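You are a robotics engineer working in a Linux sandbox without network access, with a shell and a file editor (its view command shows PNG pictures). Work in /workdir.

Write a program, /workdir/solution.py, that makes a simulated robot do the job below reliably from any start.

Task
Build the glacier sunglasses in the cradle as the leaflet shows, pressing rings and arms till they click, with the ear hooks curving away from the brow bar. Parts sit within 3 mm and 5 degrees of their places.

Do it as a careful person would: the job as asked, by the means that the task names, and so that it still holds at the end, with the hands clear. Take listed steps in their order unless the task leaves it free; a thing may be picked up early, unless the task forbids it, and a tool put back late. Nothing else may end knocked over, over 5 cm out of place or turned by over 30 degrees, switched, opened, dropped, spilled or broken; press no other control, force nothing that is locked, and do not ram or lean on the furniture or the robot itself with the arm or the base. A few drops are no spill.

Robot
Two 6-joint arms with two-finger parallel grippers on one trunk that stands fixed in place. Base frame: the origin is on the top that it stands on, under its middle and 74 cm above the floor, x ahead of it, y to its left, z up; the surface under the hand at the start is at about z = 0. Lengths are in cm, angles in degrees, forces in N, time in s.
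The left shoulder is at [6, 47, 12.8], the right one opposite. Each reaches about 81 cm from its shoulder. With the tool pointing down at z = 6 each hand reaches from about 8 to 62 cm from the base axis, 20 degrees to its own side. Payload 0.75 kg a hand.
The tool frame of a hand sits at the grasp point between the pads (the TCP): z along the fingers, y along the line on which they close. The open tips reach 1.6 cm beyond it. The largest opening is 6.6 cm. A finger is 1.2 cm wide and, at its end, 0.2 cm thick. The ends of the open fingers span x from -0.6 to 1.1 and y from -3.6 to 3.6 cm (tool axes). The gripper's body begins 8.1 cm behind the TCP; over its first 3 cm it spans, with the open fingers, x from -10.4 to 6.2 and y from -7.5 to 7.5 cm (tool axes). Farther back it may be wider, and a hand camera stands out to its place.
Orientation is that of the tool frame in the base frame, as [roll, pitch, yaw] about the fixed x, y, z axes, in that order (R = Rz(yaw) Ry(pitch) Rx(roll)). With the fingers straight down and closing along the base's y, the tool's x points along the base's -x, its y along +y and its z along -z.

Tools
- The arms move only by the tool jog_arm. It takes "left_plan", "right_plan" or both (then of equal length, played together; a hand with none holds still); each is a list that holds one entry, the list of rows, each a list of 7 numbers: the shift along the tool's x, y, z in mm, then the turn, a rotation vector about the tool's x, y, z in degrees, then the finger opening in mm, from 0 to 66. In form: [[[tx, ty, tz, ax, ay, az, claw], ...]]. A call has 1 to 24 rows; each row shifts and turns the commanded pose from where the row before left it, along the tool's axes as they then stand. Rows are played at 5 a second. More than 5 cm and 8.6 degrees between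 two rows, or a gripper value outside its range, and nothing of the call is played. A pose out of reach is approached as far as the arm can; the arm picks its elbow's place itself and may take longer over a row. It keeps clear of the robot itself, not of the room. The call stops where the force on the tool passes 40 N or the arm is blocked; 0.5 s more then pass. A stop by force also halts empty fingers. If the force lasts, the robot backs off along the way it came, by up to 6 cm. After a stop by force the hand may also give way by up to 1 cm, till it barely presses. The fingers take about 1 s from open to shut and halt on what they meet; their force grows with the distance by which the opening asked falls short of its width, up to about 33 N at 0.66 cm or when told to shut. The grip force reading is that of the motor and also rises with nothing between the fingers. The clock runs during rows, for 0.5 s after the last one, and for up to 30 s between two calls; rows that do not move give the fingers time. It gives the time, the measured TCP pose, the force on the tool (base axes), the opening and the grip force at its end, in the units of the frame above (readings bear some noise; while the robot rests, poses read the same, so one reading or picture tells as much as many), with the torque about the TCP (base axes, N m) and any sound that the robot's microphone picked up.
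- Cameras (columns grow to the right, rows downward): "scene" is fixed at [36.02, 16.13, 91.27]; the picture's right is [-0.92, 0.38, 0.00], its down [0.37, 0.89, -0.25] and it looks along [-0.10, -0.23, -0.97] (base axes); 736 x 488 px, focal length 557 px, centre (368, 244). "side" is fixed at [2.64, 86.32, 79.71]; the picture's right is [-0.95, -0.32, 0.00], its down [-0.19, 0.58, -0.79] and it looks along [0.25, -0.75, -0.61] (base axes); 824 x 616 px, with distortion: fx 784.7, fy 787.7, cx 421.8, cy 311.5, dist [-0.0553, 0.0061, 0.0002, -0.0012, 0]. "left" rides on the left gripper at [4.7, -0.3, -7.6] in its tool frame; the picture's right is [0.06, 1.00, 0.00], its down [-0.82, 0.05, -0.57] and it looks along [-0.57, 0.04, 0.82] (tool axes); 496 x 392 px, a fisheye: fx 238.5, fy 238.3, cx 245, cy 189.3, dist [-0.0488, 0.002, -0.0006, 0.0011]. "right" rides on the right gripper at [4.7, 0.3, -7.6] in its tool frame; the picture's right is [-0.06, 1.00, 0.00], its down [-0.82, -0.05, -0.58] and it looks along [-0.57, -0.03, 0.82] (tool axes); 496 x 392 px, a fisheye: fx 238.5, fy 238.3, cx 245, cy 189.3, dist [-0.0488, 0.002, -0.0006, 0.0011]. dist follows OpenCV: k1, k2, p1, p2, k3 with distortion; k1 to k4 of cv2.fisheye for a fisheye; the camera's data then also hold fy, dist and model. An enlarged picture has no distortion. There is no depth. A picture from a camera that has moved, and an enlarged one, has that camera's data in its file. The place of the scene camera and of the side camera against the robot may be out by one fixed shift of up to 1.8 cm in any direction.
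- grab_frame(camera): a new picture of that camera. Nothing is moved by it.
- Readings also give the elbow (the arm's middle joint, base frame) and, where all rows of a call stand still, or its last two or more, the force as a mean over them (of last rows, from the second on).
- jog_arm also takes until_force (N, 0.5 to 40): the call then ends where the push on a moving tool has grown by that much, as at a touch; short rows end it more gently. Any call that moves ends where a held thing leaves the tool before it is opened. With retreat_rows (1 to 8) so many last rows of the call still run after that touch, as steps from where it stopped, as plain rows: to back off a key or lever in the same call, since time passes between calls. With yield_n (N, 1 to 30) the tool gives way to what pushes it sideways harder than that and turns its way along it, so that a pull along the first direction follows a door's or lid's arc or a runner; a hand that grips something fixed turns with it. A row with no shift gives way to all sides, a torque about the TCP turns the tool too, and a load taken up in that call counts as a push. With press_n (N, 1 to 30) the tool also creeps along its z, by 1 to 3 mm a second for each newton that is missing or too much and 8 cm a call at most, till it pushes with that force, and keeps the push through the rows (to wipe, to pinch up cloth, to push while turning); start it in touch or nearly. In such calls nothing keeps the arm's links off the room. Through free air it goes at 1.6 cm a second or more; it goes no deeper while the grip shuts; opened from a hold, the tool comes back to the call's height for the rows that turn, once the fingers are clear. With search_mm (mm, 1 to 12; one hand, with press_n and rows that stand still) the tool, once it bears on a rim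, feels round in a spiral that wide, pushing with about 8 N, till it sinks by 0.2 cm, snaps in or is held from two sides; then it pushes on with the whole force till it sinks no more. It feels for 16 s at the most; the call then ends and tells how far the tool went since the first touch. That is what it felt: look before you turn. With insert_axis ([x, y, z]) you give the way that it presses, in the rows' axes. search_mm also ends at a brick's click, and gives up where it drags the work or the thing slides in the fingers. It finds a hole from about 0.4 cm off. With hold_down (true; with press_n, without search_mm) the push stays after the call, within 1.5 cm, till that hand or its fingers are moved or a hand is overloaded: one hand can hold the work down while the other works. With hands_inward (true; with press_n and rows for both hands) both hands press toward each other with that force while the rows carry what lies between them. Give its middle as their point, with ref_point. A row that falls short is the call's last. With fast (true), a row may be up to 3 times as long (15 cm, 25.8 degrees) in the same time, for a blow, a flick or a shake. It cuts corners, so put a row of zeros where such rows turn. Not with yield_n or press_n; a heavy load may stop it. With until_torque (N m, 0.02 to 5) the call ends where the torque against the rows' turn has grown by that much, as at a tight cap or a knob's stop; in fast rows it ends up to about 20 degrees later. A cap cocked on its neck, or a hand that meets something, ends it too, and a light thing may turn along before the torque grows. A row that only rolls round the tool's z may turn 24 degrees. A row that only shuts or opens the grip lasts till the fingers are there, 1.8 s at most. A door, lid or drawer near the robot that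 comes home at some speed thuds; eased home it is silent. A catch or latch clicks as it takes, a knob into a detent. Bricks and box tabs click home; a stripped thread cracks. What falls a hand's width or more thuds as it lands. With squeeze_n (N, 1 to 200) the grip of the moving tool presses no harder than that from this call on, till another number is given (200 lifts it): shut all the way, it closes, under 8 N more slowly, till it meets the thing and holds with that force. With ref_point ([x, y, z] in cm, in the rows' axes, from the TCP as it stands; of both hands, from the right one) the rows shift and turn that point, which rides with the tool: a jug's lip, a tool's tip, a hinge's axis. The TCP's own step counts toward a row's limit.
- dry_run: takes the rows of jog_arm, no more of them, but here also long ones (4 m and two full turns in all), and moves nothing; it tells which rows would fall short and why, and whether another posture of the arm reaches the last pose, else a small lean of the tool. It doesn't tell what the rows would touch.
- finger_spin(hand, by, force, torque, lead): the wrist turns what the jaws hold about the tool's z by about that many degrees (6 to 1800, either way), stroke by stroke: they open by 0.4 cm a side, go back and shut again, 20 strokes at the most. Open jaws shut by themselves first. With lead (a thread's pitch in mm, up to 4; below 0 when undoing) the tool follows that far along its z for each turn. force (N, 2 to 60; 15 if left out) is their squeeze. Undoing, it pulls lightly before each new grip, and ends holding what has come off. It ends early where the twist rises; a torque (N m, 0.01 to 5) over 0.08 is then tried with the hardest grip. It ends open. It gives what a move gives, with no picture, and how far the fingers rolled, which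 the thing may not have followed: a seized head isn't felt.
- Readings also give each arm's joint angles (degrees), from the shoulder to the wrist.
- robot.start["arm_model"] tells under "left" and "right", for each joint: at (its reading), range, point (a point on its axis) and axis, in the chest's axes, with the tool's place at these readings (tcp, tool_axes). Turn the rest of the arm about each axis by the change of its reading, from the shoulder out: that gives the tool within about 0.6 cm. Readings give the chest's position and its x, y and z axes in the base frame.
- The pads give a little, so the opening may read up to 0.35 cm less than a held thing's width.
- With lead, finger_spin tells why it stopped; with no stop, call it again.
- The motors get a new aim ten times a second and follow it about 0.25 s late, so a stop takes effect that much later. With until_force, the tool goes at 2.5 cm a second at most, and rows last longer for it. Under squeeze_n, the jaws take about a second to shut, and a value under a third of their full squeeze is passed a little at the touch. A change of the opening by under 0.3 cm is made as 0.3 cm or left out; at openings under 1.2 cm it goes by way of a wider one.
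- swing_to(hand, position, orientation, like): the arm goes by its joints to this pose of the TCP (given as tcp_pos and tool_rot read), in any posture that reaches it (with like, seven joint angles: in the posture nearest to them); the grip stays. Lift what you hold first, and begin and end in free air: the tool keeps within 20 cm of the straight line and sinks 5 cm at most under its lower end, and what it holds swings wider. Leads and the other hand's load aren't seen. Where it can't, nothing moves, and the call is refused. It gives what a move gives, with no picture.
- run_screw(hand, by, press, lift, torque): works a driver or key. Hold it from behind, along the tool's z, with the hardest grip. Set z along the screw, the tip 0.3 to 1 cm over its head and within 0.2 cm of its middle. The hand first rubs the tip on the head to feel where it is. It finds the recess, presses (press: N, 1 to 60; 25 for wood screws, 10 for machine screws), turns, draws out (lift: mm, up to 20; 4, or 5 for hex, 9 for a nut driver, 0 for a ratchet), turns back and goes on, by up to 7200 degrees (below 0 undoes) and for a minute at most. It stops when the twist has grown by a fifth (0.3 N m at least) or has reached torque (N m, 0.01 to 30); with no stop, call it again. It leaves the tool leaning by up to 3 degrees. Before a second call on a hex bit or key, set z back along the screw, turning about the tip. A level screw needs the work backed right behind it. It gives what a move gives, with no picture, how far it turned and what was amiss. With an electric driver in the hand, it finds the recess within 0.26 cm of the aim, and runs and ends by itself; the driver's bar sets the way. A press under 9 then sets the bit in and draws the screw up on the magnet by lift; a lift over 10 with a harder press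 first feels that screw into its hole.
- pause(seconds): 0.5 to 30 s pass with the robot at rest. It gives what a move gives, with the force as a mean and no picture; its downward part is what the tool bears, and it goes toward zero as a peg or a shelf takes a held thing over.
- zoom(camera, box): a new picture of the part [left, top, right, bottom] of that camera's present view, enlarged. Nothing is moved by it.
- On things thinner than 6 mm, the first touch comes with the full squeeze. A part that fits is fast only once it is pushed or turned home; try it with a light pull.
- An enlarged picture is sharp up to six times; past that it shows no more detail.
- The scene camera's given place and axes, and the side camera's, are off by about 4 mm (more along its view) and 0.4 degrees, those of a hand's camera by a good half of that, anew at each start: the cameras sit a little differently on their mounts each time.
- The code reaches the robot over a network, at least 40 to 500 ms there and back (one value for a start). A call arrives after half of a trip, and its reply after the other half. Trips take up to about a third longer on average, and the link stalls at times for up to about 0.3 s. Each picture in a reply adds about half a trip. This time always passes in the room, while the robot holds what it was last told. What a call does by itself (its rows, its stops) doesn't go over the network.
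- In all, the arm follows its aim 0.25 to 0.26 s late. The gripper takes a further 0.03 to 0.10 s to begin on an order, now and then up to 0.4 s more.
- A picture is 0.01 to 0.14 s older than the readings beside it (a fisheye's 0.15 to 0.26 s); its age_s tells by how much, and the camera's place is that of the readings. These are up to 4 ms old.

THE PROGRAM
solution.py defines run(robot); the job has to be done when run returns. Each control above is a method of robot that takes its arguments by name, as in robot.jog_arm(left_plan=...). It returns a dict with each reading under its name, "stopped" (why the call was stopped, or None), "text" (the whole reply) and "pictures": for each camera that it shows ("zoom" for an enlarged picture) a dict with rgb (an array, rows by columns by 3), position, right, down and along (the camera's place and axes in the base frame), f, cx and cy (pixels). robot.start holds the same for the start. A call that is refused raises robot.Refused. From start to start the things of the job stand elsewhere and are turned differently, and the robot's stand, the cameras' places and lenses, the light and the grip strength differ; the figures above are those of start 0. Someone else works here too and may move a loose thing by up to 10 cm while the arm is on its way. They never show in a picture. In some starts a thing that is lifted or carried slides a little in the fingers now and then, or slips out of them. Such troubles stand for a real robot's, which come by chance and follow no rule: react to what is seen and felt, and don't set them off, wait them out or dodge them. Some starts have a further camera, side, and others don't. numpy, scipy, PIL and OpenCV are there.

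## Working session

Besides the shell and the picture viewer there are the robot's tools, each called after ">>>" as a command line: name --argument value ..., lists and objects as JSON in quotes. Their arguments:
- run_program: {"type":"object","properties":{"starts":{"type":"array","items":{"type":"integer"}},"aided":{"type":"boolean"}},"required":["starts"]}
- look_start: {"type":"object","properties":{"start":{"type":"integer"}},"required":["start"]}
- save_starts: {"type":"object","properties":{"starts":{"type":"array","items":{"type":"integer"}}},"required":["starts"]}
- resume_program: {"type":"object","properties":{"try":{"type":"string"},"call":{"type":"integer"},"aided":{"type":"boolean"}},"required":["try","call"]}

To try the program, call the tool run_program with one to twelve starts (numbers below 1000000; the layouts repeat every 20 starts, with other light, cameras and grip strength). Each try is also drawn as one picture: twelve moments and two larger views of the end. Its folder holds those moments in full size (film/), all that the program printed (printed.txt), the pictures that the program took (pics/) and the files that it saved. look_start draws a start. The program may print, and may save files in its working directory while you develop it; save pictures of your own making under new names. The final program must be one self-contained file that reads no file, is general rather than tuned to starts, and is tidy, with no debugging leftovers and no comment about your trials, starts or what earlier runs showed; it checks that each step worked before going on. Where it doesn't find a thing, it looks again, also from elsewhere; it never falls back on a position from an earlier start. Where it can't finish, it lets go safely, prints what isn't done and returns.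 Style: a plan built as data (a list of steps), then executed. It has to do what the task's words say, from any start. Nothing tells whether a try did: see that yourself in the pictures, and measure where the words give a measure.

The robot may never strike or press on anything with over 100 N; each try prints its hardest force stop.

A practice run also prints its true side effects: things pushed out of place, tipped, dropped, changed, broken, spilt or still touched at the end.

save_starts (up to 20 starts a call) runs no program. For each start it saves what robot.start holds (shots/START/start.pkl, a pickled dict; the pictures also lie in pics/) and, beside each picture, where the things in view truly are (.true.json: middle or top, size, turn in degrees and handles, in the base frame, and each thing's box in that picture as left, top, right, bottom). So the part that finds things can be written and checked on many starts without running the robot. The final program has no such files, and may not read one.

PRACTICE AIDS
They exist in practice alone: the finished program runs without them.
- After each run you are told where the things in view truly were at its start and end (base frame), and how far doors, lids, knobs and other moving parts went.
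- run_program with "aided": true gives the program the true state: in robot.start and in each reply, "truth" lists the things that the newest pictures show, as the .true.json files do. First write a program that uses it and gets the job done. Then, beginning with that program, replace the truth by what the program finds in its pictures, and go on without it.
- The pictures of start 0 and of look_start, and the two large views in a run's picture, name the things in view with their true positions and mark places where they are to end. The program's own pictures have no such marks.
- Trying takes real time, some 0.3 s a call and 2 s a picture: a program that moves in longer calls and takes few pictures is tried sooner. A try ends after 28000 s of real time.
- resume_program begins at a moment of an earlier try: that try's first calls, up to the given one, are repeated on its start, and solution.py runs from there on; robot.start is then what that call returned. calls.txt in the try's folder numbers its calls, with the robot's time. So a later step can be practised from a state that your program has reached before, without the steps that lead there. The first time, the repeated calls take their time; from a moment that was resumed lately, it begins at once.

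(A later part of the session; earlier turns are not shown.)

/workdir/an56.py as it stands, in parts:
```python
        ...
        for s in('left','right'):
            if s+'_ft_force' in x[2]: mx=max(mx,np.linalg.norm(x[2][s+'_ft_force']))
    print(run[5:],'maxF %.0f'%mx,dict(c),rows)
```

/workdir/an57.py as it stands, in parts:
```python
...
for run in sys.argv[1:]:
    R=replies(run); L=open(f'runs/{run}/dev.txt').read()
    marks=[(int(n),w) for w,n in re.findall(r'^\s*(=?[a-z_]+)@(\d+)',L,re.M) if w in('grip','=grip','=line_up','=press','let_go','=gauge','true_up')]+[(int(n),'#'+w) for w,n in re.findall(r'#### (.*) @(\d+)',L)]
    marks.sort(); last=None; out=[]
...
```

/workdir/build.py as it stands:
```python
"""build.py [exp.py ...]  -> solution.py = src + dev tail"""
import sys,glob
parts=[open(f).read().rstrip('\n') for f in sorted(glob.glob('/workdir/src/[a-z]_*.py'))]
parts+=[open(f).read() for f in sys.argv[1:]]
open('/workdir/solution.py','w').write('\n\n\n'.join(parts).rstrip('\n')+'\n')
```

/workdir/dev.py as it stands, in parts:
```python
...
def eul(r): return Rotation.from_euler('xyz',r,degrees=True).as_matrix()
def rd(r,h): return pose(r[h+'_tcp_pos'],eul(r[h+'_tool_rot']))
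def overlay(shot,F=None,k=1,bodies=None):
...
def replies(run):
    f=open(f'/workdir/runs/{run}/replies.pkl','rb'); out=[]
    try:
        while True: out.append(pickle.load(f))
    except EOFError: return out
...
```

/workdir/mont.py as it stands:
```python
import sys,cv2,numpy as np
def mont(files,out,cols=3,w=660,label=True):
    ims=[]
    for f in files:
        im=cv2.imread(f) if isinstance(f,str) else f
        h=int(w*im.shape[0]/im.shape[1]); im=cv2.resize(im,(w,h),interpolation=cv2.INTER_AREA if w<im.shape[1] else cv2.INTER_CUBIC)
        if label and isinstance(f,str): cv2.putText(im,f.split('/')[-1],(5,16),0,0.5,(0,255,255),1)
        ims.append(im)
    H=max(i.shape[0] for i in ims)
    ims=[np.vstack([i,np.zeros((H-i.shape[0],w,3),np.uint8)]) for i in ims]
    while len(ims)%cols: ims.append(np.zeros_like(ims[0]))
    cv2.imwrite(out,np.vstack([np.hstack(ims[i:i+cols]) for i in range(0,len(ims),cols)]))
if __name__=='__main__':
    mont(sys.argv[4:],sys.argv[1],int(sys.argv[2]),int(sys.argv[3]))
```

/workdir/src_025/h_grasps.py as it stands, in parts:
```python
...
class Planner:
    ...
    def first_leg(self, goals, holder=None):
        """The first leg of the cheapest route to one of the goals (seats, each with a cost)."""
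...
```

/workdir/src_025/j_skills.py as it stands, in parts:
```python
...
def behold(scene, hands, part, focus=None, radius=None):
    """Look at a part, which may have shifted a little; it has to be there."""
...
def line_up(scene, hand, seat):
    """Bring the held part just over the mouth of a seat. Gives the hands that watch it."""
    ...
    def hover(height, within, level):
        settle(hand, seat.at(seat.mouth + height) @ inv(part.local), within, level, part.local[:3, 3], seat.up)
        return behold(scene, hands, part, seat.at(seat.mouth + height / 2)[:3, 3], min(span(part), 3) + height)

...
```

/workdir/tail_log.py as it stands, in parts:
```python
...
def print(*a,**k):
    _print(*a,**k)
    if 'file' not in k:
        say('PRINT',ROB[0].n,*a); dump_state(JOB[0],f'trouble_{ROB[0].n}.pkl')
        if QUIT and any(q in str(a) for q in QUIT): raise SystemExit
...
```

View /workdir/pics/m1.png

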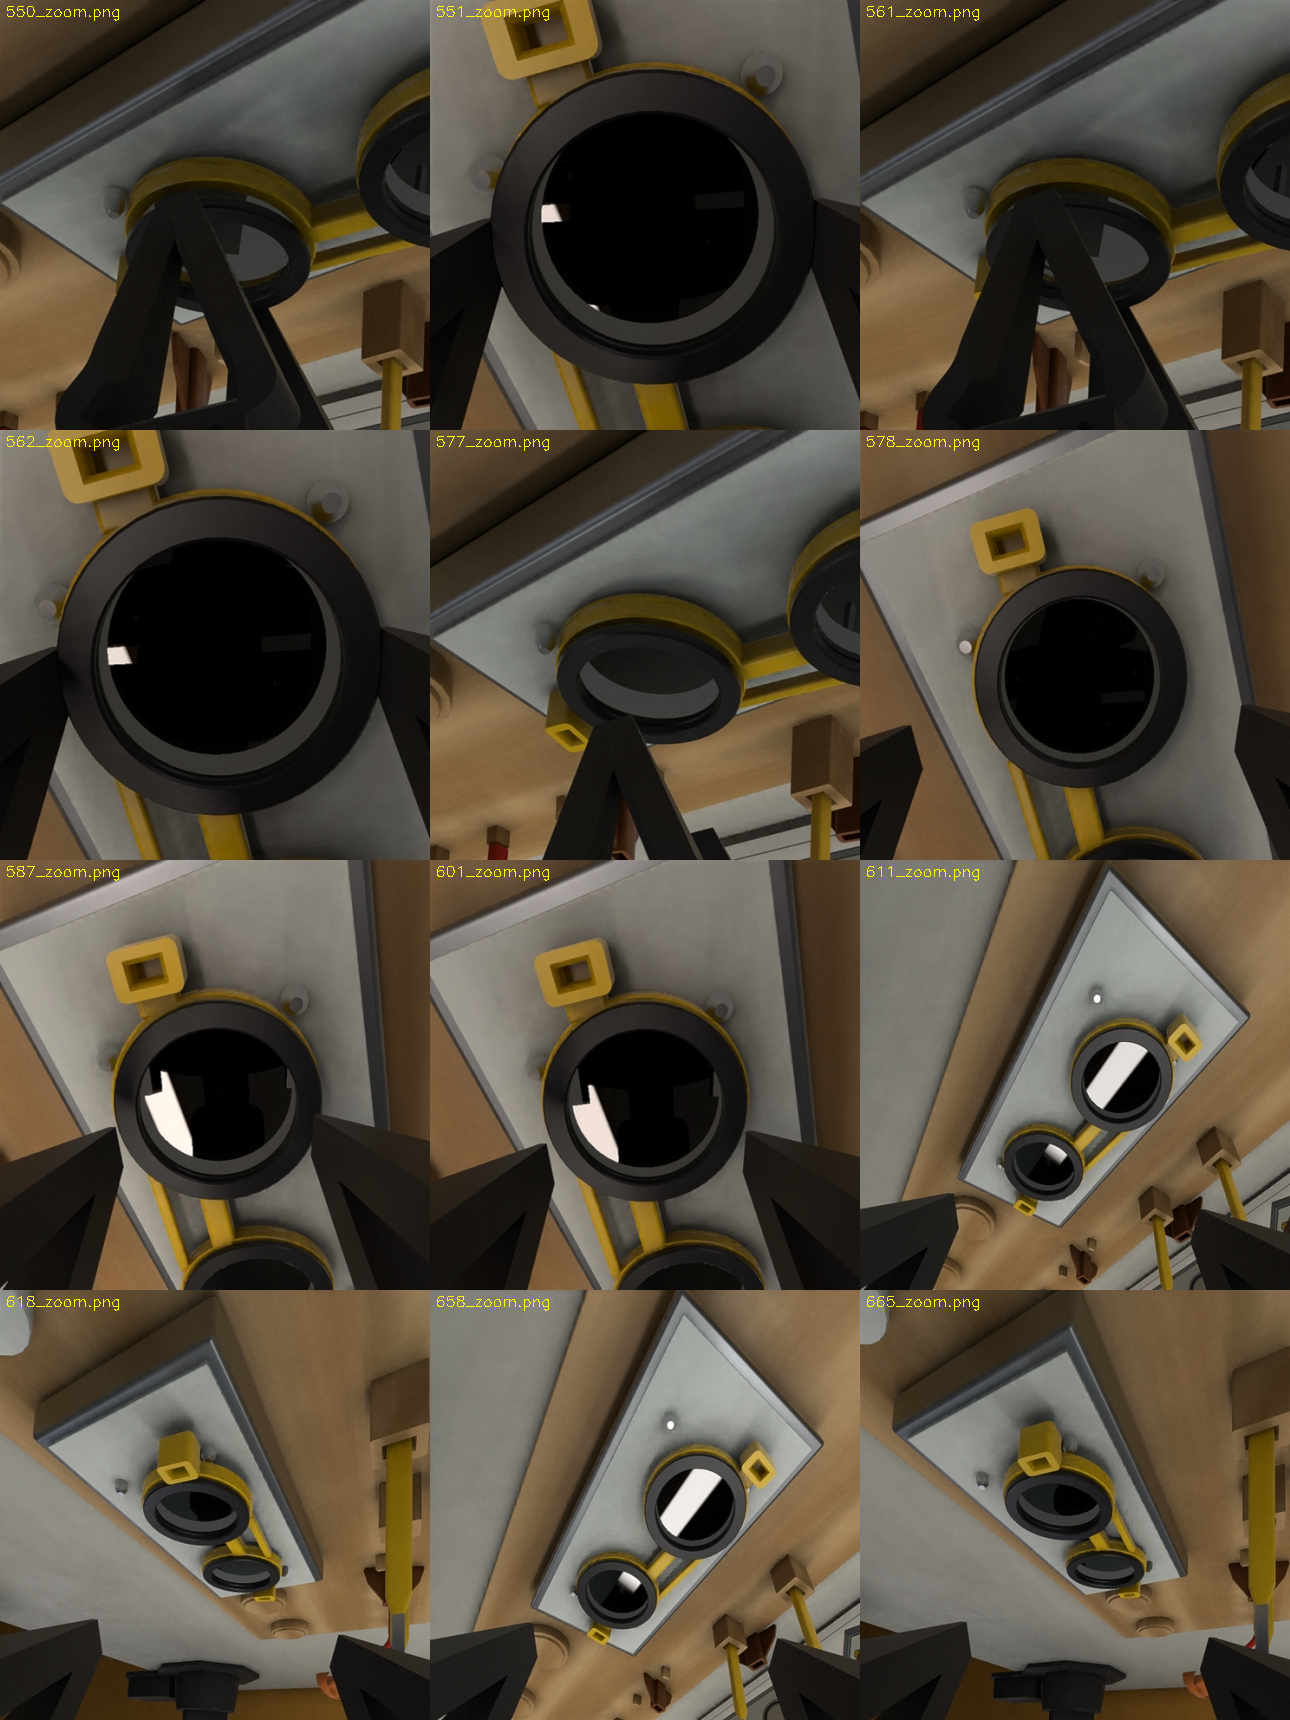

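```bash
cd /workdir && printf 'TMAX=7000\nSTOP="left arm"\nQUIT=("not to be found",)\n' > cfg_q.py && python build.py tail_dev.py tail_log.py cfg_q.py && cd runs/026_start2040/pics && ls *zoom.png | sort -n | tr '\n' ' ' | cut -c600-2400
```

```text
05_zoom.png 407_zoom.png 424_zoom.png 425_zoom.png 433_zoom.png 439_zoom.png 454_zoom.png 460_zoom.png 467_zoom.png 468_zoom.png 476_zoom.png 477_zoom.png 490_zoom.png 491_zoom.png 498_zoom.png 528_zoom.png 536_zoom.png 542_zoom.png 556_zoom.png 561_zoom.png 570_zoom.png 571_zoom.png 583_zoom.png 584_zoom.png 595_zoom.png 596_zoom.png 634_zoom.png 641_zoom.png 665_zoom.png 672_zoom.png 697_zoom.png 704_zoom.png 715_zoom.png 722_zoom.png 746_zoom.png 753_zoom.png 771_zoom.png 778_zoom.png 795_zoom.png 802_zoom.png 810_zoom.png 817_zoom.png 832_zoom.png 836_zoom.png 844_zoom.png 845_zoom.png 856_zoom.png 857_zoom.png 866_zoom.png 867_zoom.png 888_zoom.png 889_zoom.png 899_zoom.png 907_zoom.png 915_zoom.png 921_zoom.png 938_zoom.png 943_zoom.png 951_zoom.png 952_zoom.png 964_zoom.png 965_zoom.png 973_zoom.png 974_zoom.png 990_zoom.png 997_zoom.png 998_zoom.png 1010_zoom.png 1011_zoom.png 1019_zoom.png 1020_zoom.png 1036_zoom.png 1037_zoom.png 1045_zoom.png 1065_zoom.png 1072_zoom.png 1077_zoom.png 1099_zoom.png 1103_zoom.png 1111_zoom.png 1112_zoom.png 1124_zoom.png 1125_zoom.png 1136_zoom.png 1137_zoom.png 1146_zoom.png 1147_zoom.png 1156_zoom.png 1157_zoom.png 1180_zoom.png 1181_zoom.png 1190_zoom.png 1196_zoom.png 1215_zoom.png 1219_zoom.png 1228_zoom.png 1229_zoom.png 1236_zoom.png 1237_zoom.png 1257_zoom.png 1258_zoom.png 1267_zoom.png 1275_zoom.png 1288_zoom.png 1293_zoom.png 1302_zoom.png 1303_zoom.png 1311_zoom.png 1312_zoom.png 1325_zoom.png 1332_zoom.png 1339_zoom.png 1347_zoom.png 1353_zoom.png 1370_zoom.png 1371_zoom.png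 1378_zoom.png 1385_zoom.png 1401_zoom.png 1406_zoom.png 1413_zoom.png 1414_zoom.png 1423_zoom.png 1424_zoom.png 1433_zoom.png 1441_zoom.png 1448_zoom.png 1455_zoom.png 1463_zoom.png 1480_zoom.png 1481_zoom.png 1488_zoom.png 1495_zoom.png 1507_zo
```

>>> run_program --starts '[8668,2040]' --aided true

```text
start 8668: the program ran to its end; ended at 986 s after 619 calls; force stops 0; side effects: none; picture: runs/027_start8668/film.png
truly, at the start (base frame, cm): glacier frame middle [40.5, 20.7, 2.0], turned -105.0 degrees; dark lens middle [31.0, 21.2, 1.9], turned -90.0 degrees; side shield middle [45.4, -3.2, 2.1], turned 172.0 degrees; ear hook middle [41.1, -20.3, 3.7], turned -90.0 degrees; dark lens middle [31.0, 12.2, 1.9], turned -90.0 degrees; side shield middle [42.2, -12.6, 2.1], turned -109.0 degrees; ear hook middle [41.1, -24.8, 3.7], turned -90.0 degrees; lens ring middle [31.0, -13.8, 1.9], turned -90.0 degrees; temple arm middle [42.7, 2.8, 6.4], turned -90.0 degrees; lens ring middle [31.0, -22.8, 1.9], turned -90.0 degrees; temple arm middle [42.7, -3.2, 6.4], turned -90.0 degrees; frame cradle middle [33.0, -0.3, 1.9], turned -90.0 degrees; small parts board middle [35.5, -0.3, 1.7], turned -90.0 degrees; glacier sunglasses leaflet middle [58.9, 4.4, 13.3], turned -90.0 degrees
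truly, at the end (base frame, cm): glacier frame middle [32.8, -0.5, 3.2], turned -89.0 degrees; dark lens middle [32.7, -4.1, 2.9], turned -82.0 degrees; side shield middle [45.2, -3.4, 2.1], turned 172.0 degrees; ear hook middle [40.8, -20.5, 3.7], turned -90.0 degrees; dark lens middle [32.7, 3.1, 2.9], turned -83.0 degrees; side shield middle [41.9, -12.8, 2.1], turned -109.0 degrees; ear hook middle [40.7, -25.0, 3.7], turned -90.0 degrees; lens ring middle [32.7, 3.1, 3.3], turned -98.0 degrees; temple arm middle [42.5, 2.5, 6.4], turned -90.0 degrees; lens ring middle [32.8, -4.1, 3.3], turned -89.0 degrees; temple arm middle [42.5, -3.5, 6.4], turned -90.0 degrees; frame cradle middle [32.8, -0.4, 1.9], turned -90.0 degrees; small parts board middle [35.3, -0.5, 1.7], turned -90.0 degrees; glacier sunglasses leaflet middle [58.9, 4.4, 13.3], turned -90.0 degrees
left lens: the lens does not go straight down
left lens: the lens does not go straight down
left lens: the lens is not in its place

start 2040: the program ran to its end; ended at 1287 s after 600 calls; force stops 0; side effects: none; picture: runs/027_start2040/film.png
truly, at the start (base frame, cm): glacier frame middle [41.5, 16.2, 2.1], turned -90.0 degrees; dark lens middle [31.0, 21.2, 1.9], turned -90.0 degrees; side shield middle [40.8, -8.0, 2.1], turned -126.0 degrees; ear hook middle [41.1, -20.3, 3.7], turned -90.0 degrees; dark lens middle [31.0, 12.2, 1.9], turned -90.0 degrees; side shield middle [38.8, -12.8, 2.1], turned 121.0 degrees; ear hook middle [41.1, -24.8, 3.7], turned -90.0 degrees; lens ring middle [31.0, -13.8, 1.9], turned -90.0 degrees; temple arm middle [42.7, 2.8, 6.4], turned -90.0 degrees; lens ring middle [31.0, -22.8, 1.9], turned -90.0 degrees; temple arm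 middle [42.7, -3.2, 6.4], turned -90.0 degrees; frame cradle middle [33.0, -0.3, 1.9], turned -90.0 degrees; small parts board middle [35.5, -0.3, 1.7], turned -90.0 degrees; glacier sunglasses leaflet middle [59.2, 1.2, 13.3], turned -93.0 degrees
truly, at the end (base frame, cm): glacier frame middle [32.9, -0.5, 3.2], turned -89.0 degrees; dark lens middle [33.0, -4.1, 2.9], turned -105.0 degrees; side shield middle [40.7, -8.1, 2.1], turned -126.0 degrees; ear hook middle [41.0, -20.4, 3.7], turned -90.0 degrees; dark lens middle [32.8, 3.1, 2.9], turned -95.0 degrees; side shield middle [38.7, -12.9, 2.1], turned 121.0 degrees; ear hook middle [41.0, -24.9, 3.7], turned -90.0 degrees; lens ring middle [32.8, 3.1, 3.3], turned -118.0 degrees; temple arm middle [42.6, 2.7, 6.4], turned -90.0 degrees; lens ring middle [33.0, -4.1, 3.3], turned -83.0 degrees; temple arm middle [42.6, -3.3, 6.4], turned -90.0 degrees; frame cradle middle [33.0, -0.4, 1.9], turned -90.0 degrees; small parts board middle [35.4, -0.4, 1.7], turned -90.0 degrees; glacier sunglasses leaflet middle [59.2, 1.2, 13.3], turned -93.0 degrees
left lens: the lens does not go straight down
right lens: the lens is not in its place
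left ring: the ring slipped out of the right hand
```

```bash
cd /workdir && cp final_026.py solution.py; cd runs/026_start2040/pics && python ../../../mont.py /workdir/pics/m1.png 4 330 556_zoom.png 561_zoom.png 570_zoom.png 571_zoom.png 583_zoom.png 584_zoom.png 595_zoom.png 596_zoom.png 634_zoom.png 641_zoom.png 665_zoom.png 672_zoom.png 697_zoom.png 704_zoom.png 715_zoom.png 722_zoom.png 746_zoom.png 753_zoom.png 771_zoom.png 778_zoom.png
```

```text
(no output)
```

View /workdir/pics/m1.png

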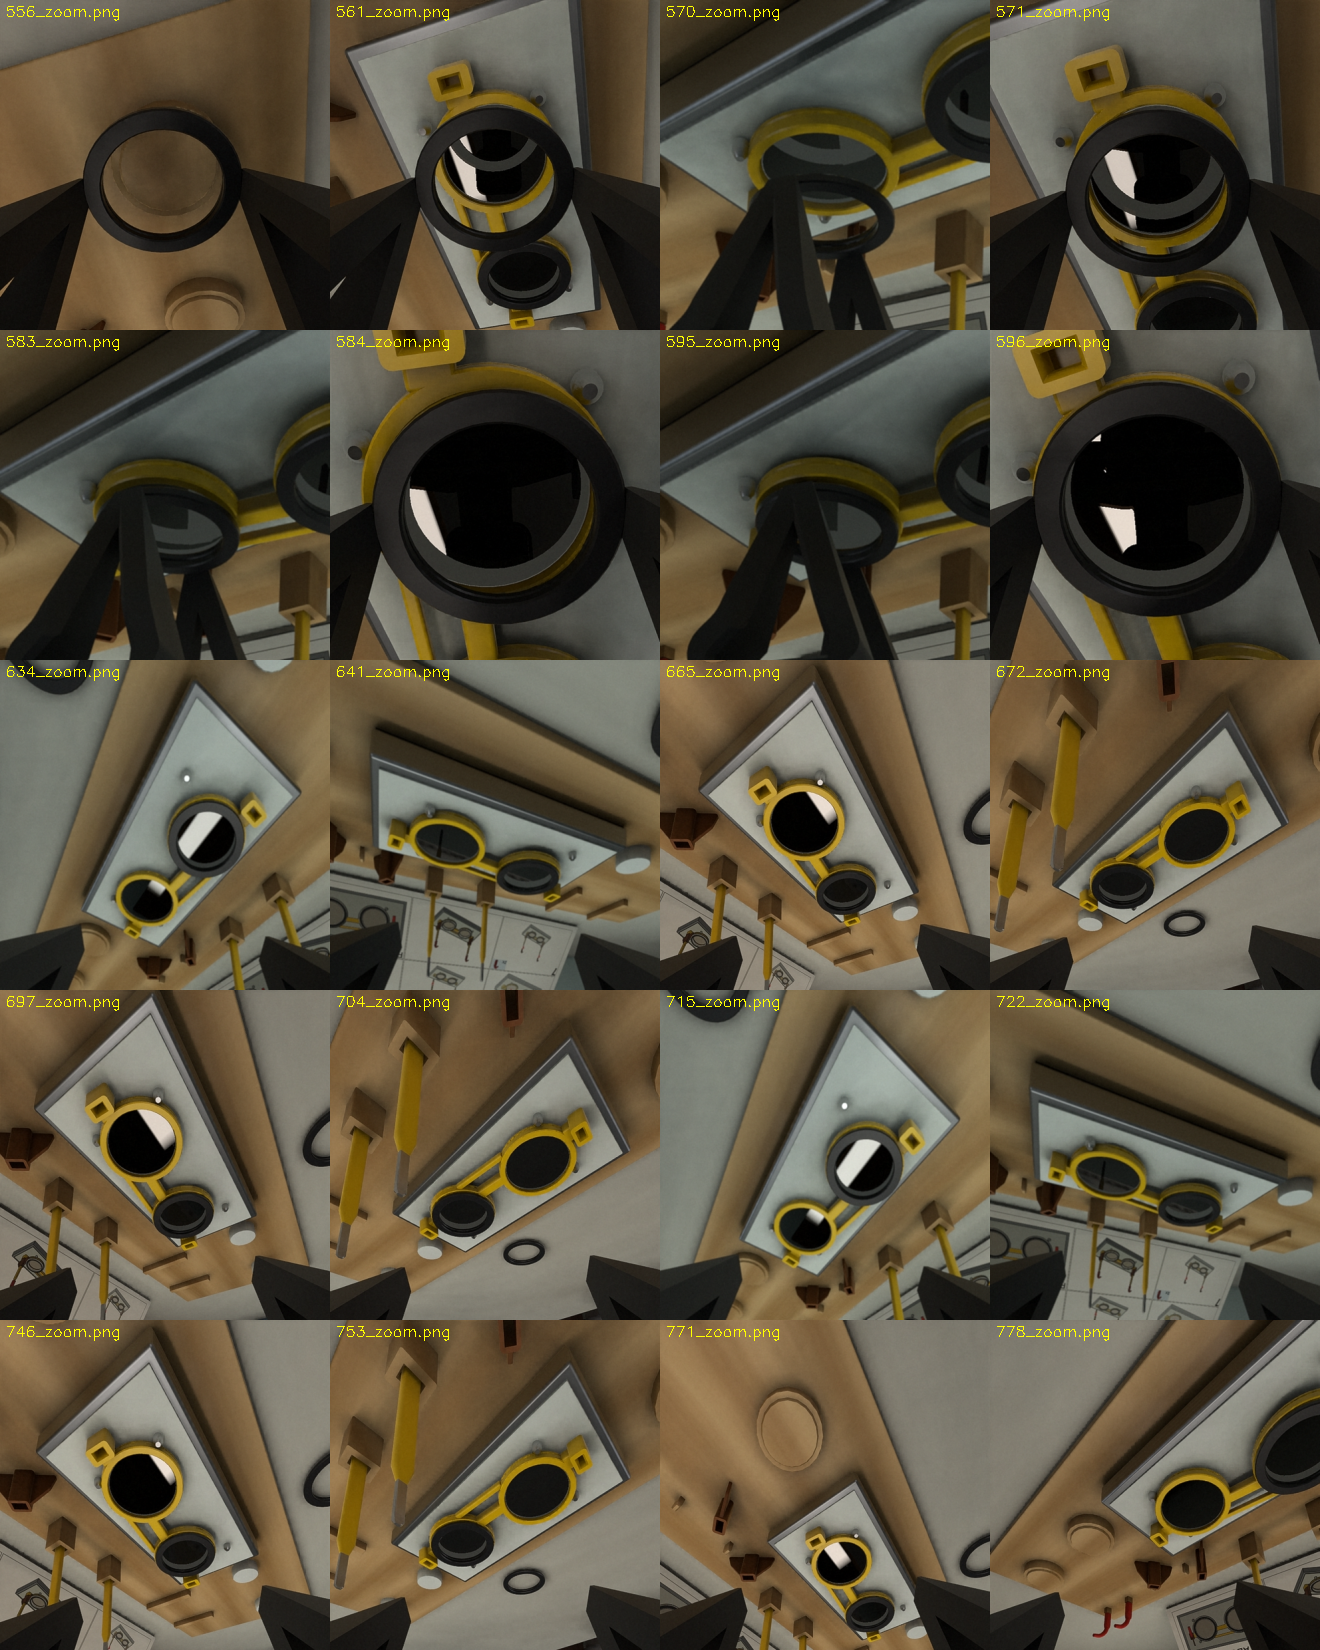

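```bash
cd /workdir/runs && python ../mont.py /workdir/pics/m1.png 4 330 026_start8668/pics/{415,416,422,423,438,439,447,473,481,488,498,503}_zoom.png 026_start2040/pics/{467,468,476,477,490,491,498,528}_zoom.png; sed -n '385,445p' 026_start8668/calls.txt | awk '{printf "%s:%s:%s ", $1,$2,substr($4,1,4)}'; echo; sed -n '440,495p' 026_start2040/calls.txt | awk '{printf "%s:%s:%s ", $1,$2,substr($4,1,4)}'
```

```text
385:616.8:jog_ 386:618.1:jog_ 387:619.5:jog_ 388:620.5:jog_ 389:622.5:jog_ 390:624.1:jog_ 391:625.5:jog_ 392:626.5:paus 393:626.6:grab 394:626.7:grab 395:626.8:zoom 396:626.9:zoom 397:633.1:jog_ 398:634.5:jog_ 399:638.1:jog_ 400:642.7:jog_ 401:643.7:paus 402:643.8:grab 403:643.9:zoom 404:648.1:jog_ 405:652.5:jog_ 406:656.6:jog_ 407:660.8:jog_ 408:665.0:jog_ 409:666.4:jog_ 410:667.7:jog_ 411:669.1:jog_ 412:670.5:jog_ 413:671.9:jog_ 414:673.2:jog_ 415:674.6:jog_ 416:676.0:jog_ 417:677.3:jog_ 418:678.7:jog_ 419:680.1:jog_ 420:682.1:jog_ 421:683.6:jog_ 422:685.2:jog_ 423:686.6:jog_ 424:688.2:jog_ 425:689.3:jog_ 426:690.4:paus 427:690.5:grab 428:690.5:zoom 429:693.3:jog_ 430:697.3:jog_ 431:698.3:jog_ 432:700.3:jog_ 433:704.1:jog_ 434:705.2:paus 435:705.2:grab 436:705.3:zoom 437:706.8:jog_ 438:710.5:jog_ 439:714.5:jog_ 440:715.6:paus 441:715.6:grab 442:715.8:zoom 443:719.7:jog_ 444:720.9:jog_ 445:722.5:jog_ 
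440:896.7:zoom 441:897.3:zoom 442:903.2:jog_ 443:904.9:jog_ 444:908.8:jog_ 445:913.8:jog_ 446:915.2:paus 447:915.7:grab 448:916.3:zoom 449:921.1:jog_ 450:925.8:jog_ 451:930.6:jog_ 452:935.1:jog_ 453:939.8:jog_ 454:941.6:jog_ 455:943.3:jog_ 456:945.0:jog_ 457:946.7:jog_ 458:948.4:jog_ 459:950.2:jog_ 460:952.0:jog_ 461:953.7:jog_ 462:955.5:jog_ 463:957.2:jog_ 464:958.9:jog_ 465:960.7:jog_ 466:962.4:jog_ 467:964.8:jog_ 468:966.7:jog_ 469:968.7:jog_ 470:970.4:jog_ 471:972.4:jog_ 472:973.9:jog_ 473:975.3:jog_ 474:976.7:paus 475:977.1:grab 476:977.7:zoom 477:980.8:jog_ 478:985.1:jog_ 479:986.4:jog_ 480:988.0:jog_ 481:992.2:jog_ 482:993.7:paus 483:994.1:grab 484:994.7:zoom 485:996.6:jog_ 486:1000.5:jog_ 487:1004.8:jog_ 488:1006.2:paus 489:1006.7:grab 490:1007.3:zoom 491:1012.1:jog_ 492:1016.6:jog_ 493:1021.3:jog_ 494:1022.8:jog_ 495:1024.9:jog_ 
```

View /workdir/pics/m1.png

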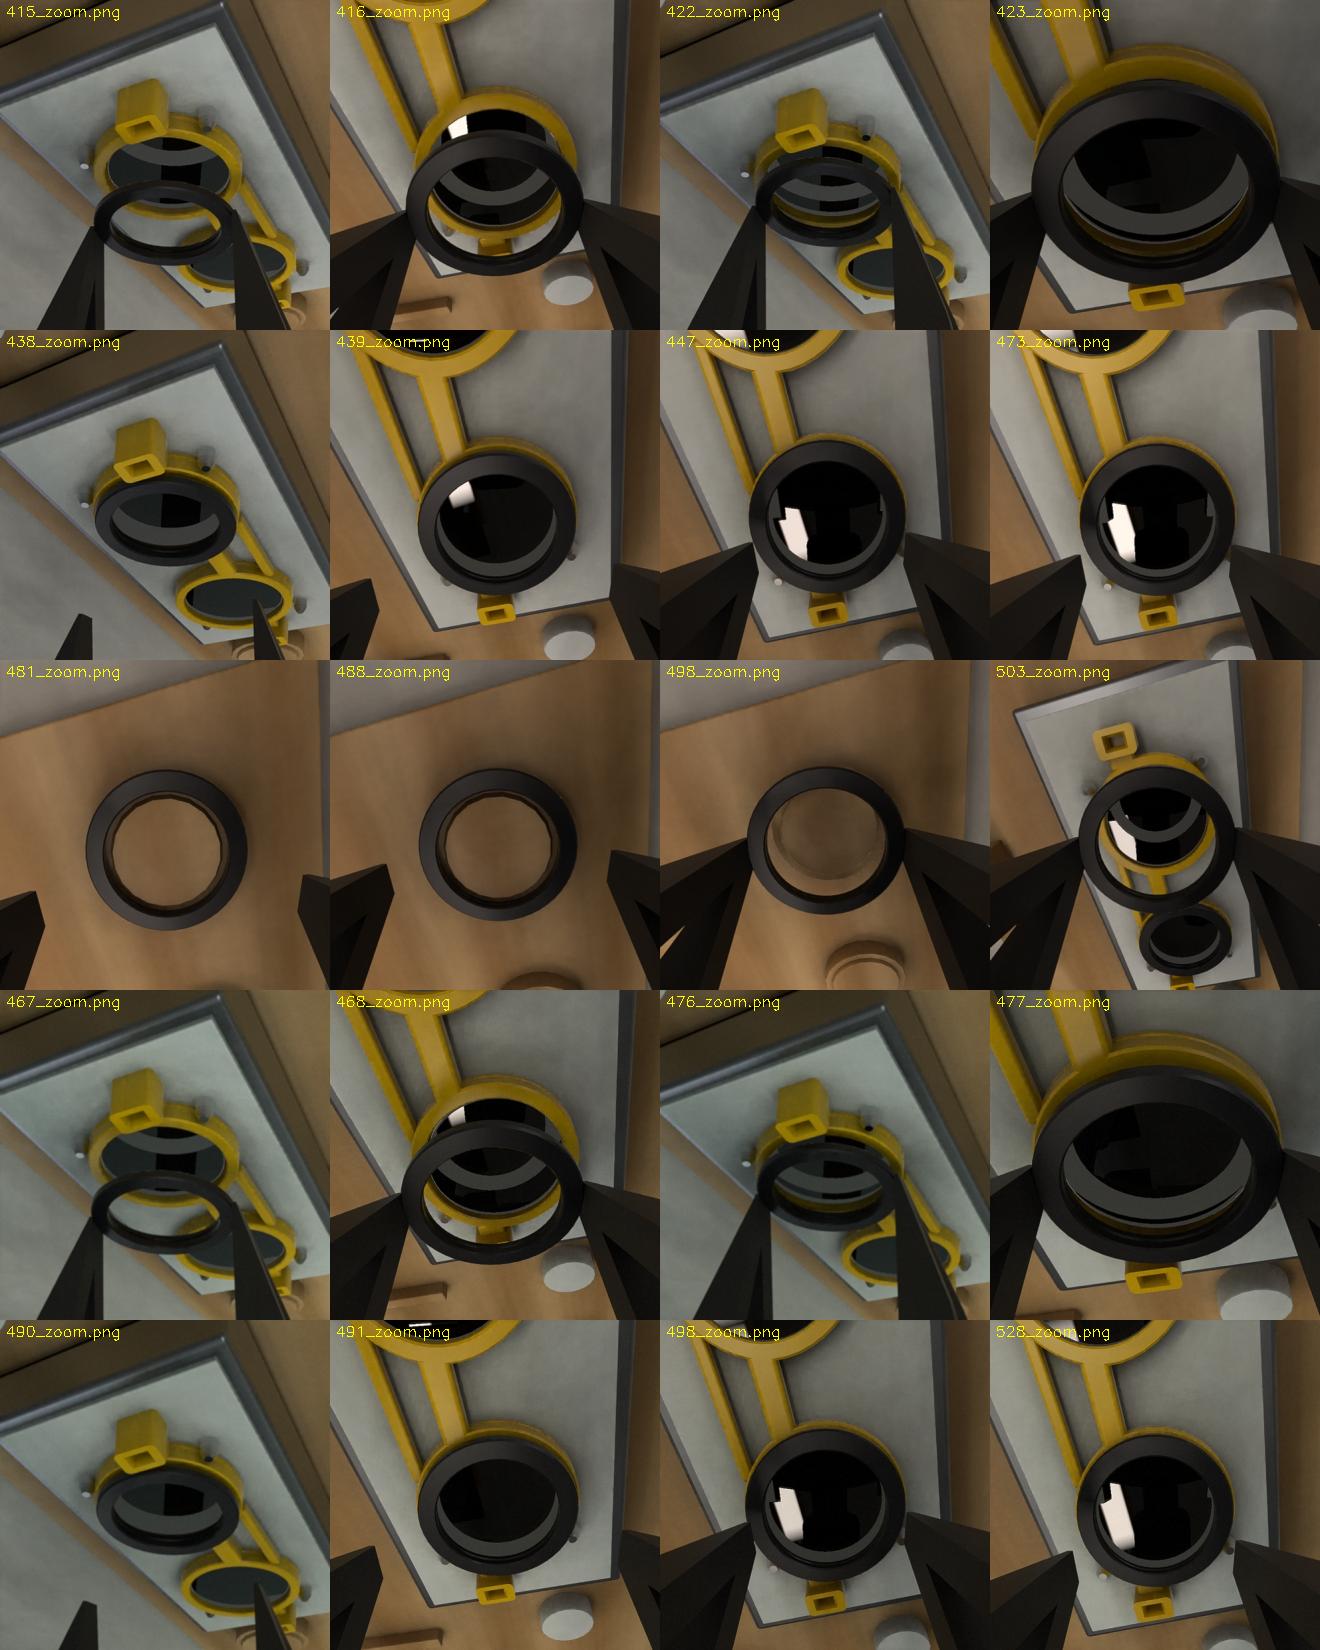

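```bash
cd /workdir/runs && python ../mont.py /workdir/pics/m1.png 4 400 026_start8668/pics/{511,522,535,543,550,561,577,512,523,536,544,551}_zoom.png; python ../mont.py /workdir/pics/m2.png 4 400 026_start8668/pics/{509,520,533,541,548,559}_left.png 026_start2040/pics/{568,581}_left.png;  sed -n '466,530p' 026_start8668/calls.txt | awk '{printf "%s:%s:%s ", $1,$2,substr($4,1,4)}'; echo; sed -n '500,550p' 026_start2040/calls.txt | awk '{printf "%s:%s:%s ", $1,$2,substr($4,1,4)}'
```

```text
466:749.4:zoom 467:757.5:jog_ 468:761.7:jog_ 469:766.0:jog_ 470:770.2:jog_ 471:774.6:jog_ 472:775.7:paus 473:775.7:grab 474:775.8:grab 475:775.9:zoom 476:776.0:zoom 477:781.6:jog_ 478:786.0:jog_ 479:790.4:jog_ 480:794.7:jog_ 481:798.9:jog_ 482:803.1:jog_ 483:807.3:jog_ 484:808.3:paus 485:808.4:grab 486:808.5:grab 487:808.6:zoom 488:808.7:zoom 489:816.9:jog_ 490:821.0:jog_ 491:825.4:jog_ 492:826.5:paus 493:826.5:grab 494:826.6:grab 495:826.7:zoom 496:826.8:zoom 497:834.6:jog_ 498:838.8:jog_ 499:839.9:paus 500:839.9:grab 501:840.0:grab 502:840.1:zoom 503:840.2:zoom 504:847.6:jog_ 505:851.8:jog_ 506:856.2:jog_ 507:860.4:jog_ 508:864.5:jog_ 509:865.6:paus 510:865.7:grab 511:865.8:grab 512:865.9:zoom 513:866.0:zoom 514:871.0:jog_ 515:872.0:jog_ 516:872.9:jog_ 517:874.1:jog_ 518:875.7:jog_ 519:876.9:jog_ 520:878.0:jog_ 521:879.0:jog_ 522:881.0:jog_ 523:882.6:jog_ 524:884.0:jog_ 525:885.1:paus 526:885.1:grab 527:885.2:grab 528:885.3:zoom 529:885.4:zoom 530:896.1:jog_ 
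500:1032.5:jog_ 501:1033.9:paus 502:1034.3:grab 503:1034.9:zoom 504:1037.2:jog_ 505:1040.4:jog_ 506:1041.8:paus 507:1042.2:grab 508:1042.8:zoom 509:1048.7:jog_ 510:1050.0:jog_ 511:1054.0:jog_ 512:1058.5:jog_ 513:1063.5:jog_ 514:1064.9:paus 515:1065.3:grab 516:1065.9:grab 517:1066.5:zoom 518:1067.1:zoom 519:1075.9:jog_ 520:1080.5:jog_ 521:1085.0:jog_ 522:1089.8:jog_ 523:1094.5:jog_ 524:1099.1:jog_ 525:1103.8:jog_ 526:1105.2:paus 527:1105.6:grab 528:1106.2:grab 529:1106.8:zoom 530:1107.5:zoom 531:1116.9:jog_ 532:1121.4:jog_ 533:1126.1:jog_ 534:1130.6:jog_ 535:1135.3:jog_ 536:1140.0:jog_ 537:1141.4:paus 538:1141.8:grab 539:1142.5:grab 540:1143.1:zoom 541:1143.7:zoom 542:1149.0:paus 543:1150.6:jog_ 544:1152.1:jog_ 545:1153.7:jog_ 546:1155.2:jog_ 547:1156.5:jog_ 548:1161.1:jog_ 549:1162.4:jog_ 550:1165.3:jog_ 
```

View /workdir/pics/m1.png

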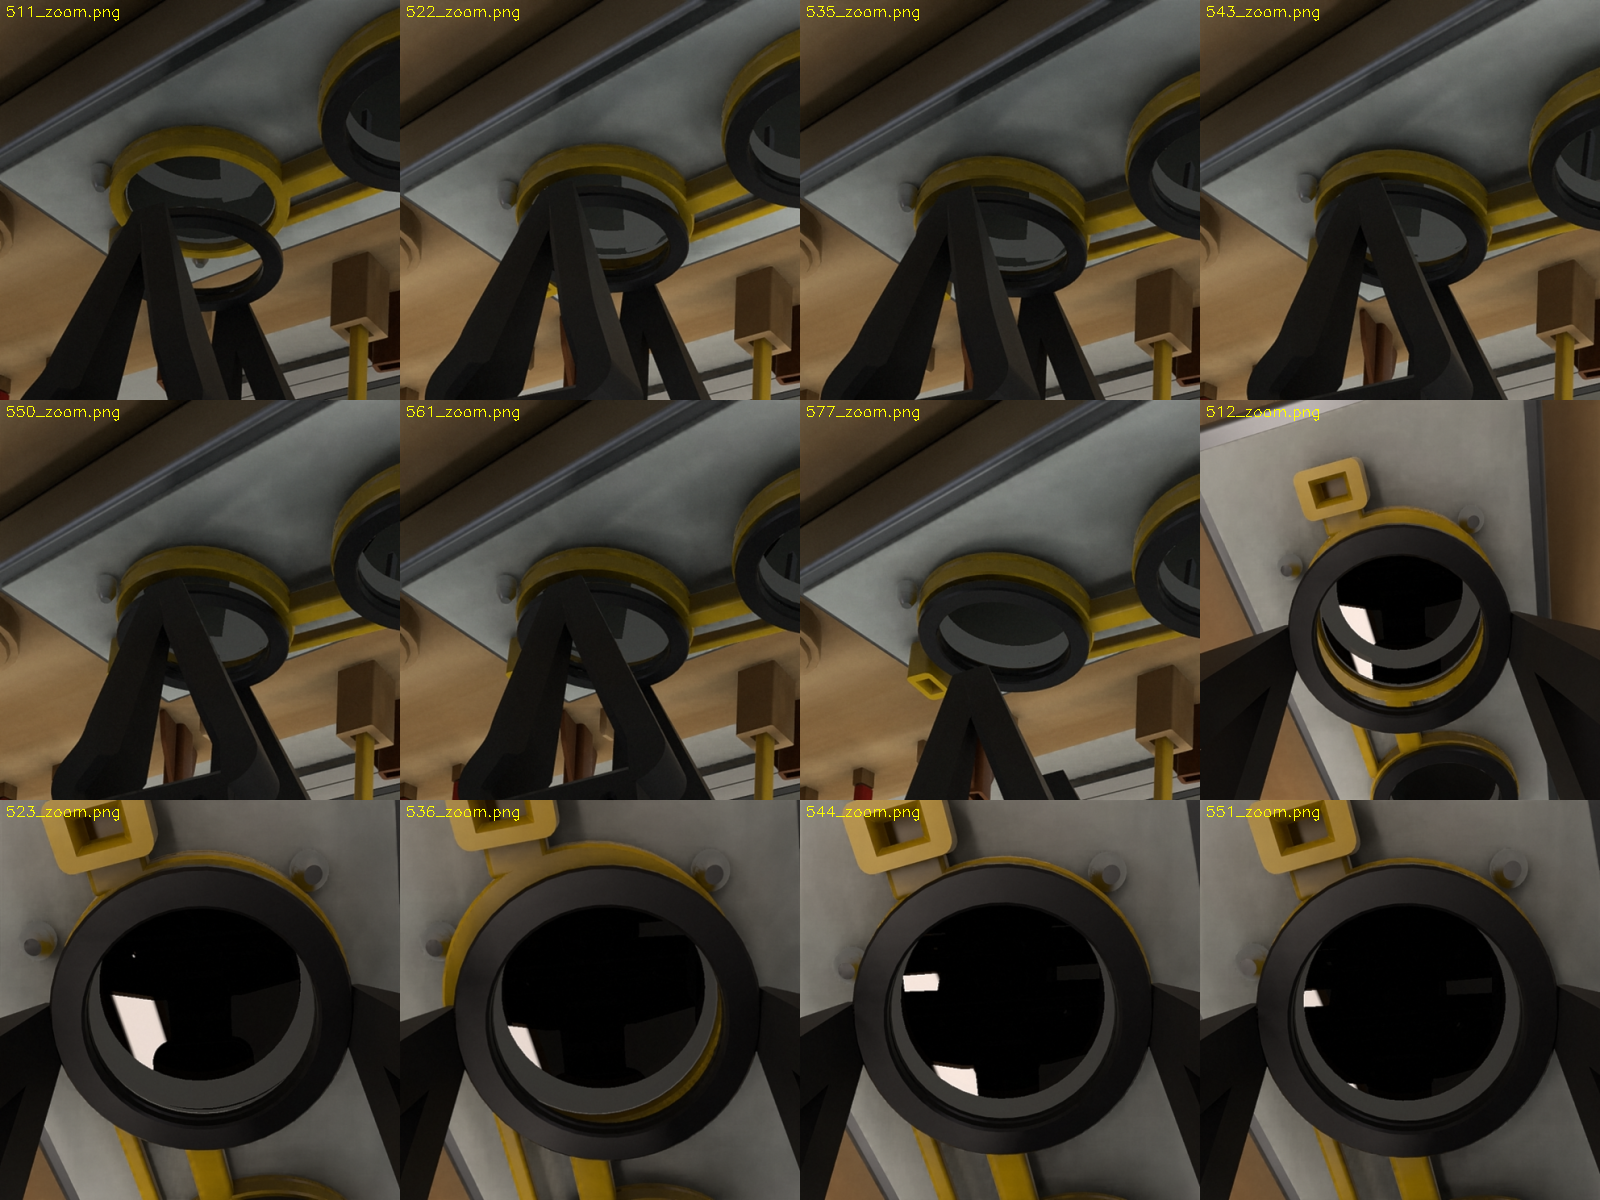

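```bash
cd /workdir && cat > an58.py <<'E'
from dev import *
import glob,os,sys,collections
# hover passes: tool position after each settle pass, relative to where line_up ended
rows=[]
for run in sorted(glob.glob('runs/02[13457]_start*')):
    run=os.path.basename(run)
    try: R=replies(run); L=open(f'runs/{run}/dev.txt').read().split('\n')
    except Exception: continue
    step=None; first=None; lastb=None; side=None
    for l in L:
        m=re.match(r'#### (.*) @',l)
        if m: step=m[1]
        m=re.match(r' =first_leg@\d+ \w+ [\d.]+ (left|right) (\S+)',l)
        if m: side,g=m[1],m[2]
        m=re.match(r' =behold@(\d+)',l)
        if m: lastb=int(m[1])
        if l.startswith('    refit') and 'cradle' not in l: first=lastb
        m=re.match(r' =line_up@(\d+) 2 \[(\S+) (\S+) (\S+)',l)
        if m:
            n=int(m[1]); end=np.array(R[n-4][2][side+'_tcp_pos']) if side+'_tcp_pos' in R[n-4][2] else None
            P=[(k,np.array(R[k][2][side+'_tcp_pos'])-end,R[k][2][side+'_ft_force'][2]) for k in range(first+1,n) if R[k][0]=='jog_arm' and side+'_plan' in R[k][1]]
            rows.append((run,step,side,g,float(m[4]),P))
pickle.dump(rows,open('/tmp/hover.pkl','wb'))
mouth={'frame':.6,'lens':.7,'ring':.2,'arm':.78,'shield':10.72,'hook':1.88}
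by=collections.defaultdict(list)
for run,step,side,g,z,P in rows:
    k=step.split()[-1]
    if not P: continue
    low=min(p[1][2] for p in P)+z-mouth[k]
    by[step].append((low,len(P),run,g,P))
for s,v in by.items():
    lo=np.array([a[0] for a in v]); print(s,len(v),'passes mean %.1f max %d'%(np.mean([a[1] for a in v]),max(a[1] for a in v)),'lowest above mouth',np.sort(lo)[:6].round(2),'median %.2f'%np.median(lo))
for s in('right ring','left ring'):
    for low,n,run,g,P in sorted(by[s],key=lambda a:a[0])[:5]:
        print(s,run,g,' '.join('(%.2f %.2f %.2f F%.0f)'%(*p[1],p[2]) for p in P))
E
python an58.py
```

```text
frame 60 passes mean 6.3 max 23 lowest above mouth [-0.16 -0.13 -0.13 -0.11 -0.11 -0.08] median 0.17
left lens 53 passes mean 7.9 max 21 lowest above mouth [-0.25 -0.23 -0.17 -0.17 -0.15 -0.12] median 0.14
right lens 50 passes mean 6.5 max 20 lowest above mouth [-0.18 -0.14 -0.14 -0.11 -0.11 -0.11] median 0.16
right ring 40 passes mean 7.6 max 24 lowest above mouth [-0.13 -0.11 -0.11 -0.1  -0.1  -0.09] median 0.17
left arm 41 passes mean 7.5 max 19 lowest above mouth [-0.53 -0.18 -0.1  -0.06 -0.03 -0.02] median 0.16
right arm 38 passes mean 8.0 max 20 lowest above mouth [-0.45 -0.22 -0.11 -0.1   0.    0.01] median 0.16
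left shield 35 passes mean 8.1 max 19 lowest above mouth [-0.31 -0.23 -0.1  -0.07 -0.06 -0.05] median 0.22
right shield 33 passes mean 6.4 max 15 lowest above mouth [-0.77 -0.38 -0.34 -0.33 -0.28 -0.25] median 0.05
left hook 35 passes mean 10.5 max 24 lowest above mouth [-1.05 -0.77 -0.66 -0.52 -0.38 -0.31] median 0.05
right hook 34 passes mean 7.1 max 22 lowest above mouth [-0.78 -0.62 -0.48 -0.3  -0.27 -0.21] median 0.12
left ring 39 passes mean 10.1 max 28 lowest above mouth [-0.13 -0.11 -0.1  -0.09 -0.08 -0.08] median 0.09
right ring 024_start101 w5.2/1 (0.05 0.08 0.10 F3) (-0.03 -0.02 -0.50 F5) (0.00 0.01 0.02 F3)
right ring 024_start101 w5.3/0 (0.05 0.07 -0.51 F0) (0.17 0.30 0.36 F2) (0.02 0.09 -0.49 F1) (0.09 0.21 0.03 F3) (0.06 0.20 0.09 F2) (0.05 0.17 -0.03 F2) (-0.02 0.01 -0.57 F4) (0.01 0.03 0.04 F1) (-0.04 -0.04 -0.45 F0) (0.00 0.00 0.00 F1)
right ring 025_start121 w5.3/0 (0.05 0.01 -0.46 F6) (0.04 0.11 0.16 F2) (0.02 0.09 0.01 F2) (0.03 0.11 0.03 F3) (0.07 0.17 0.16 F2) (0.03 0.04 0.03 F2) (0.11 0.17 0.44 F3) (0.08 -0.08 -0.14 F2) (0.10 -0.04 0.09 F3) (0.01 0.00 0.02 F2)
right ring 021_start57 w5.3/0 (0.17 0.27 -0.43 F2) (0.14 0.48 0.18 F2) (0.18 0.30 -0.18 F2) (0.30 0.39 0.10 F3) (0.28 0.37 0.00 F2) (0.26 0.28 -0.18 F1) (0.37 0.46 0.35 F4) (0.04 0.04 -0.58 F5) (0.07 0.09 -0.35 F-0) (0.03 0.11 -0.49 F1) (0.08 0.09 -0.27 F1) (0.09 0.15 0.01 F1) (0.07 0.06 0.11 F2) (0.01 -0.01 0.01 F2)
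right ring 025_start115 w5.3/0 (0.13 0.15 0.50 F4) (0.07 0.21 0.13 F5) (0.02 0.11 0.03 F3) (0.05 0.08 0.04 F4) (0.13 0.09 0.12 F3) (0.18 0.18 0.29 F4) (0.16 0.11 0.00 F3) (0.06 0.02 -0.34 F6) (0.08 0.07 0.16 F1) (0.18 0.08 0.12 F2) (0.17 0.07 0.19 F2) (0.12 0.20 0.37 F4) (0.05 0.12 0.19 F4) (0.09 0.21 0.32 F4) (0.00 -0.07 -0.04 F3) (0.06 0.05 0.25 F4) (0.01 0.01 0.02 F2)
left ring 024_start106 w5.3/0 (0.20 0.16 0.73 F4) (0.14 0.07 0.33 F3) (0.17 0.07 0.26 F4) (0.11 0.01 0.29 F4) (0.18 0.12 0.27 F4) (0.07 -0.05 -0.13 F2) (0.18 0.32 0.48 F3) (0.00 0.04 -0.16 F1) (0.00 0.01 0.01 F1)
left ring 024_start105 w5.3/12 (0.48 0.10 -0.17 F4) (0.12 -0.01 -0.47 F2) (0.17 0.08 -0.06 F1) (0.14 0.10 -0.18 F0) (0.20 0.12 -0.14 F1) (0.29 0.22 0.25 F2) (0.24 0.11 -0.01 F2) (0.19 -0.04 0.45 F3) (0.12 0.01 0.19 F4) (0.00 0.01 0.06 F5)
left ring 021_start55 w5.3/12 (0.18 0.31 -0.18 F4) (0.16 0.13 -0.69 F2) (0.27 0.17 -0.54 F3) (0.29 0.19 -0.42 F3) (0.27 0.17 -0.37 F2) (0.29 0.19 -0.30 F4) (0.30 0.20 -0.25 F2) (0.01 -0.06 -0.76 F1) (0.11 -0.09 -0.26 F1) (0.07 -0.06 -0.14 F2) (0.16 0.06 0.12 F3) (-0.04 -0.14 -0.40 F3) (-0.01 -0.09 -0.25 F3) (0.02 0.01 0.04 F3)
left ring 021_start52 w5.3/12 (0.17 0.08 -0.53 F7) (0.18 0.08 -0.38 F2) (0.14 0.11 -0.35 F0) (0.18 0.19 -0.17 F2) (0.19 0.21 0.06 F2) (0.17 0.05 -0.20 F1) (0.25 0.16 0.01 F2) (0.12 0.10 0.32 F3) (0.11 0.05 0.19 F3) (0.09 0.14 0.09 F4) (0.06 0.04 -0.16 F3) (0.07 0.10 0.06 F4) (0.13 0.18 -0.06 F4) (0.11 -0.02 -0.40 F2) (0.09 -0.06 -0.53 F3) (0.29 0.01 -0.14 F2) (0.12 -0.08 -0.23 F1) (0.11 -0.08 -0.29 F0) (0.11 -0.05 -0.15 F1) (0.17 0.07 0.21 F2) (0.14 0.04 0.11 F2) (0.00 0.00 0.01 F2)
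left ring 021_start45 w5.3/12 (0.46 0.33 0.07 F2) (0.28 0.15 -0.38 F1) (0.27 0.43 0.26 F4) (0.19 0.32 -0.05 F2) (0.23 0.31 0.08 F3) (0.32 0.44 0.27 F4) (0.20 0.22 -0.35 F4) (0.26 0.23 -0.13 F3) (0.02 0.00 -0.55 F3) (-0.01 0.09 -0.17 F2) (-0.04 0.01 -0.25 F1) (0.09 0.24 0.34 F2) (-0.01 -0.10 -0.50 F-0) (-0.01 0.06 -0.07 F1) (0.05 0.07 0.12 F2) (0.04 0.02 0.34 F3) (0.16 0.01 0.16 F4) (0.12 0.04 0.03 F4) (0.12 -0.02 -0.08 F3) (0.11 -0.04 -0.20 F3) (0.02 -0.08 -0.42 F4) (0.00 -0.07 -0.40 F2) (0.01 -0.04 -0.47 F1) (0.04 -0.02 -0.30 F2) (-0.02 -0.10 -0.26 F1) (0.04 -0.01 0.14 F1) (0.04 0.10 0.19 F2) (0.00 0.01 0.02 F2)
```

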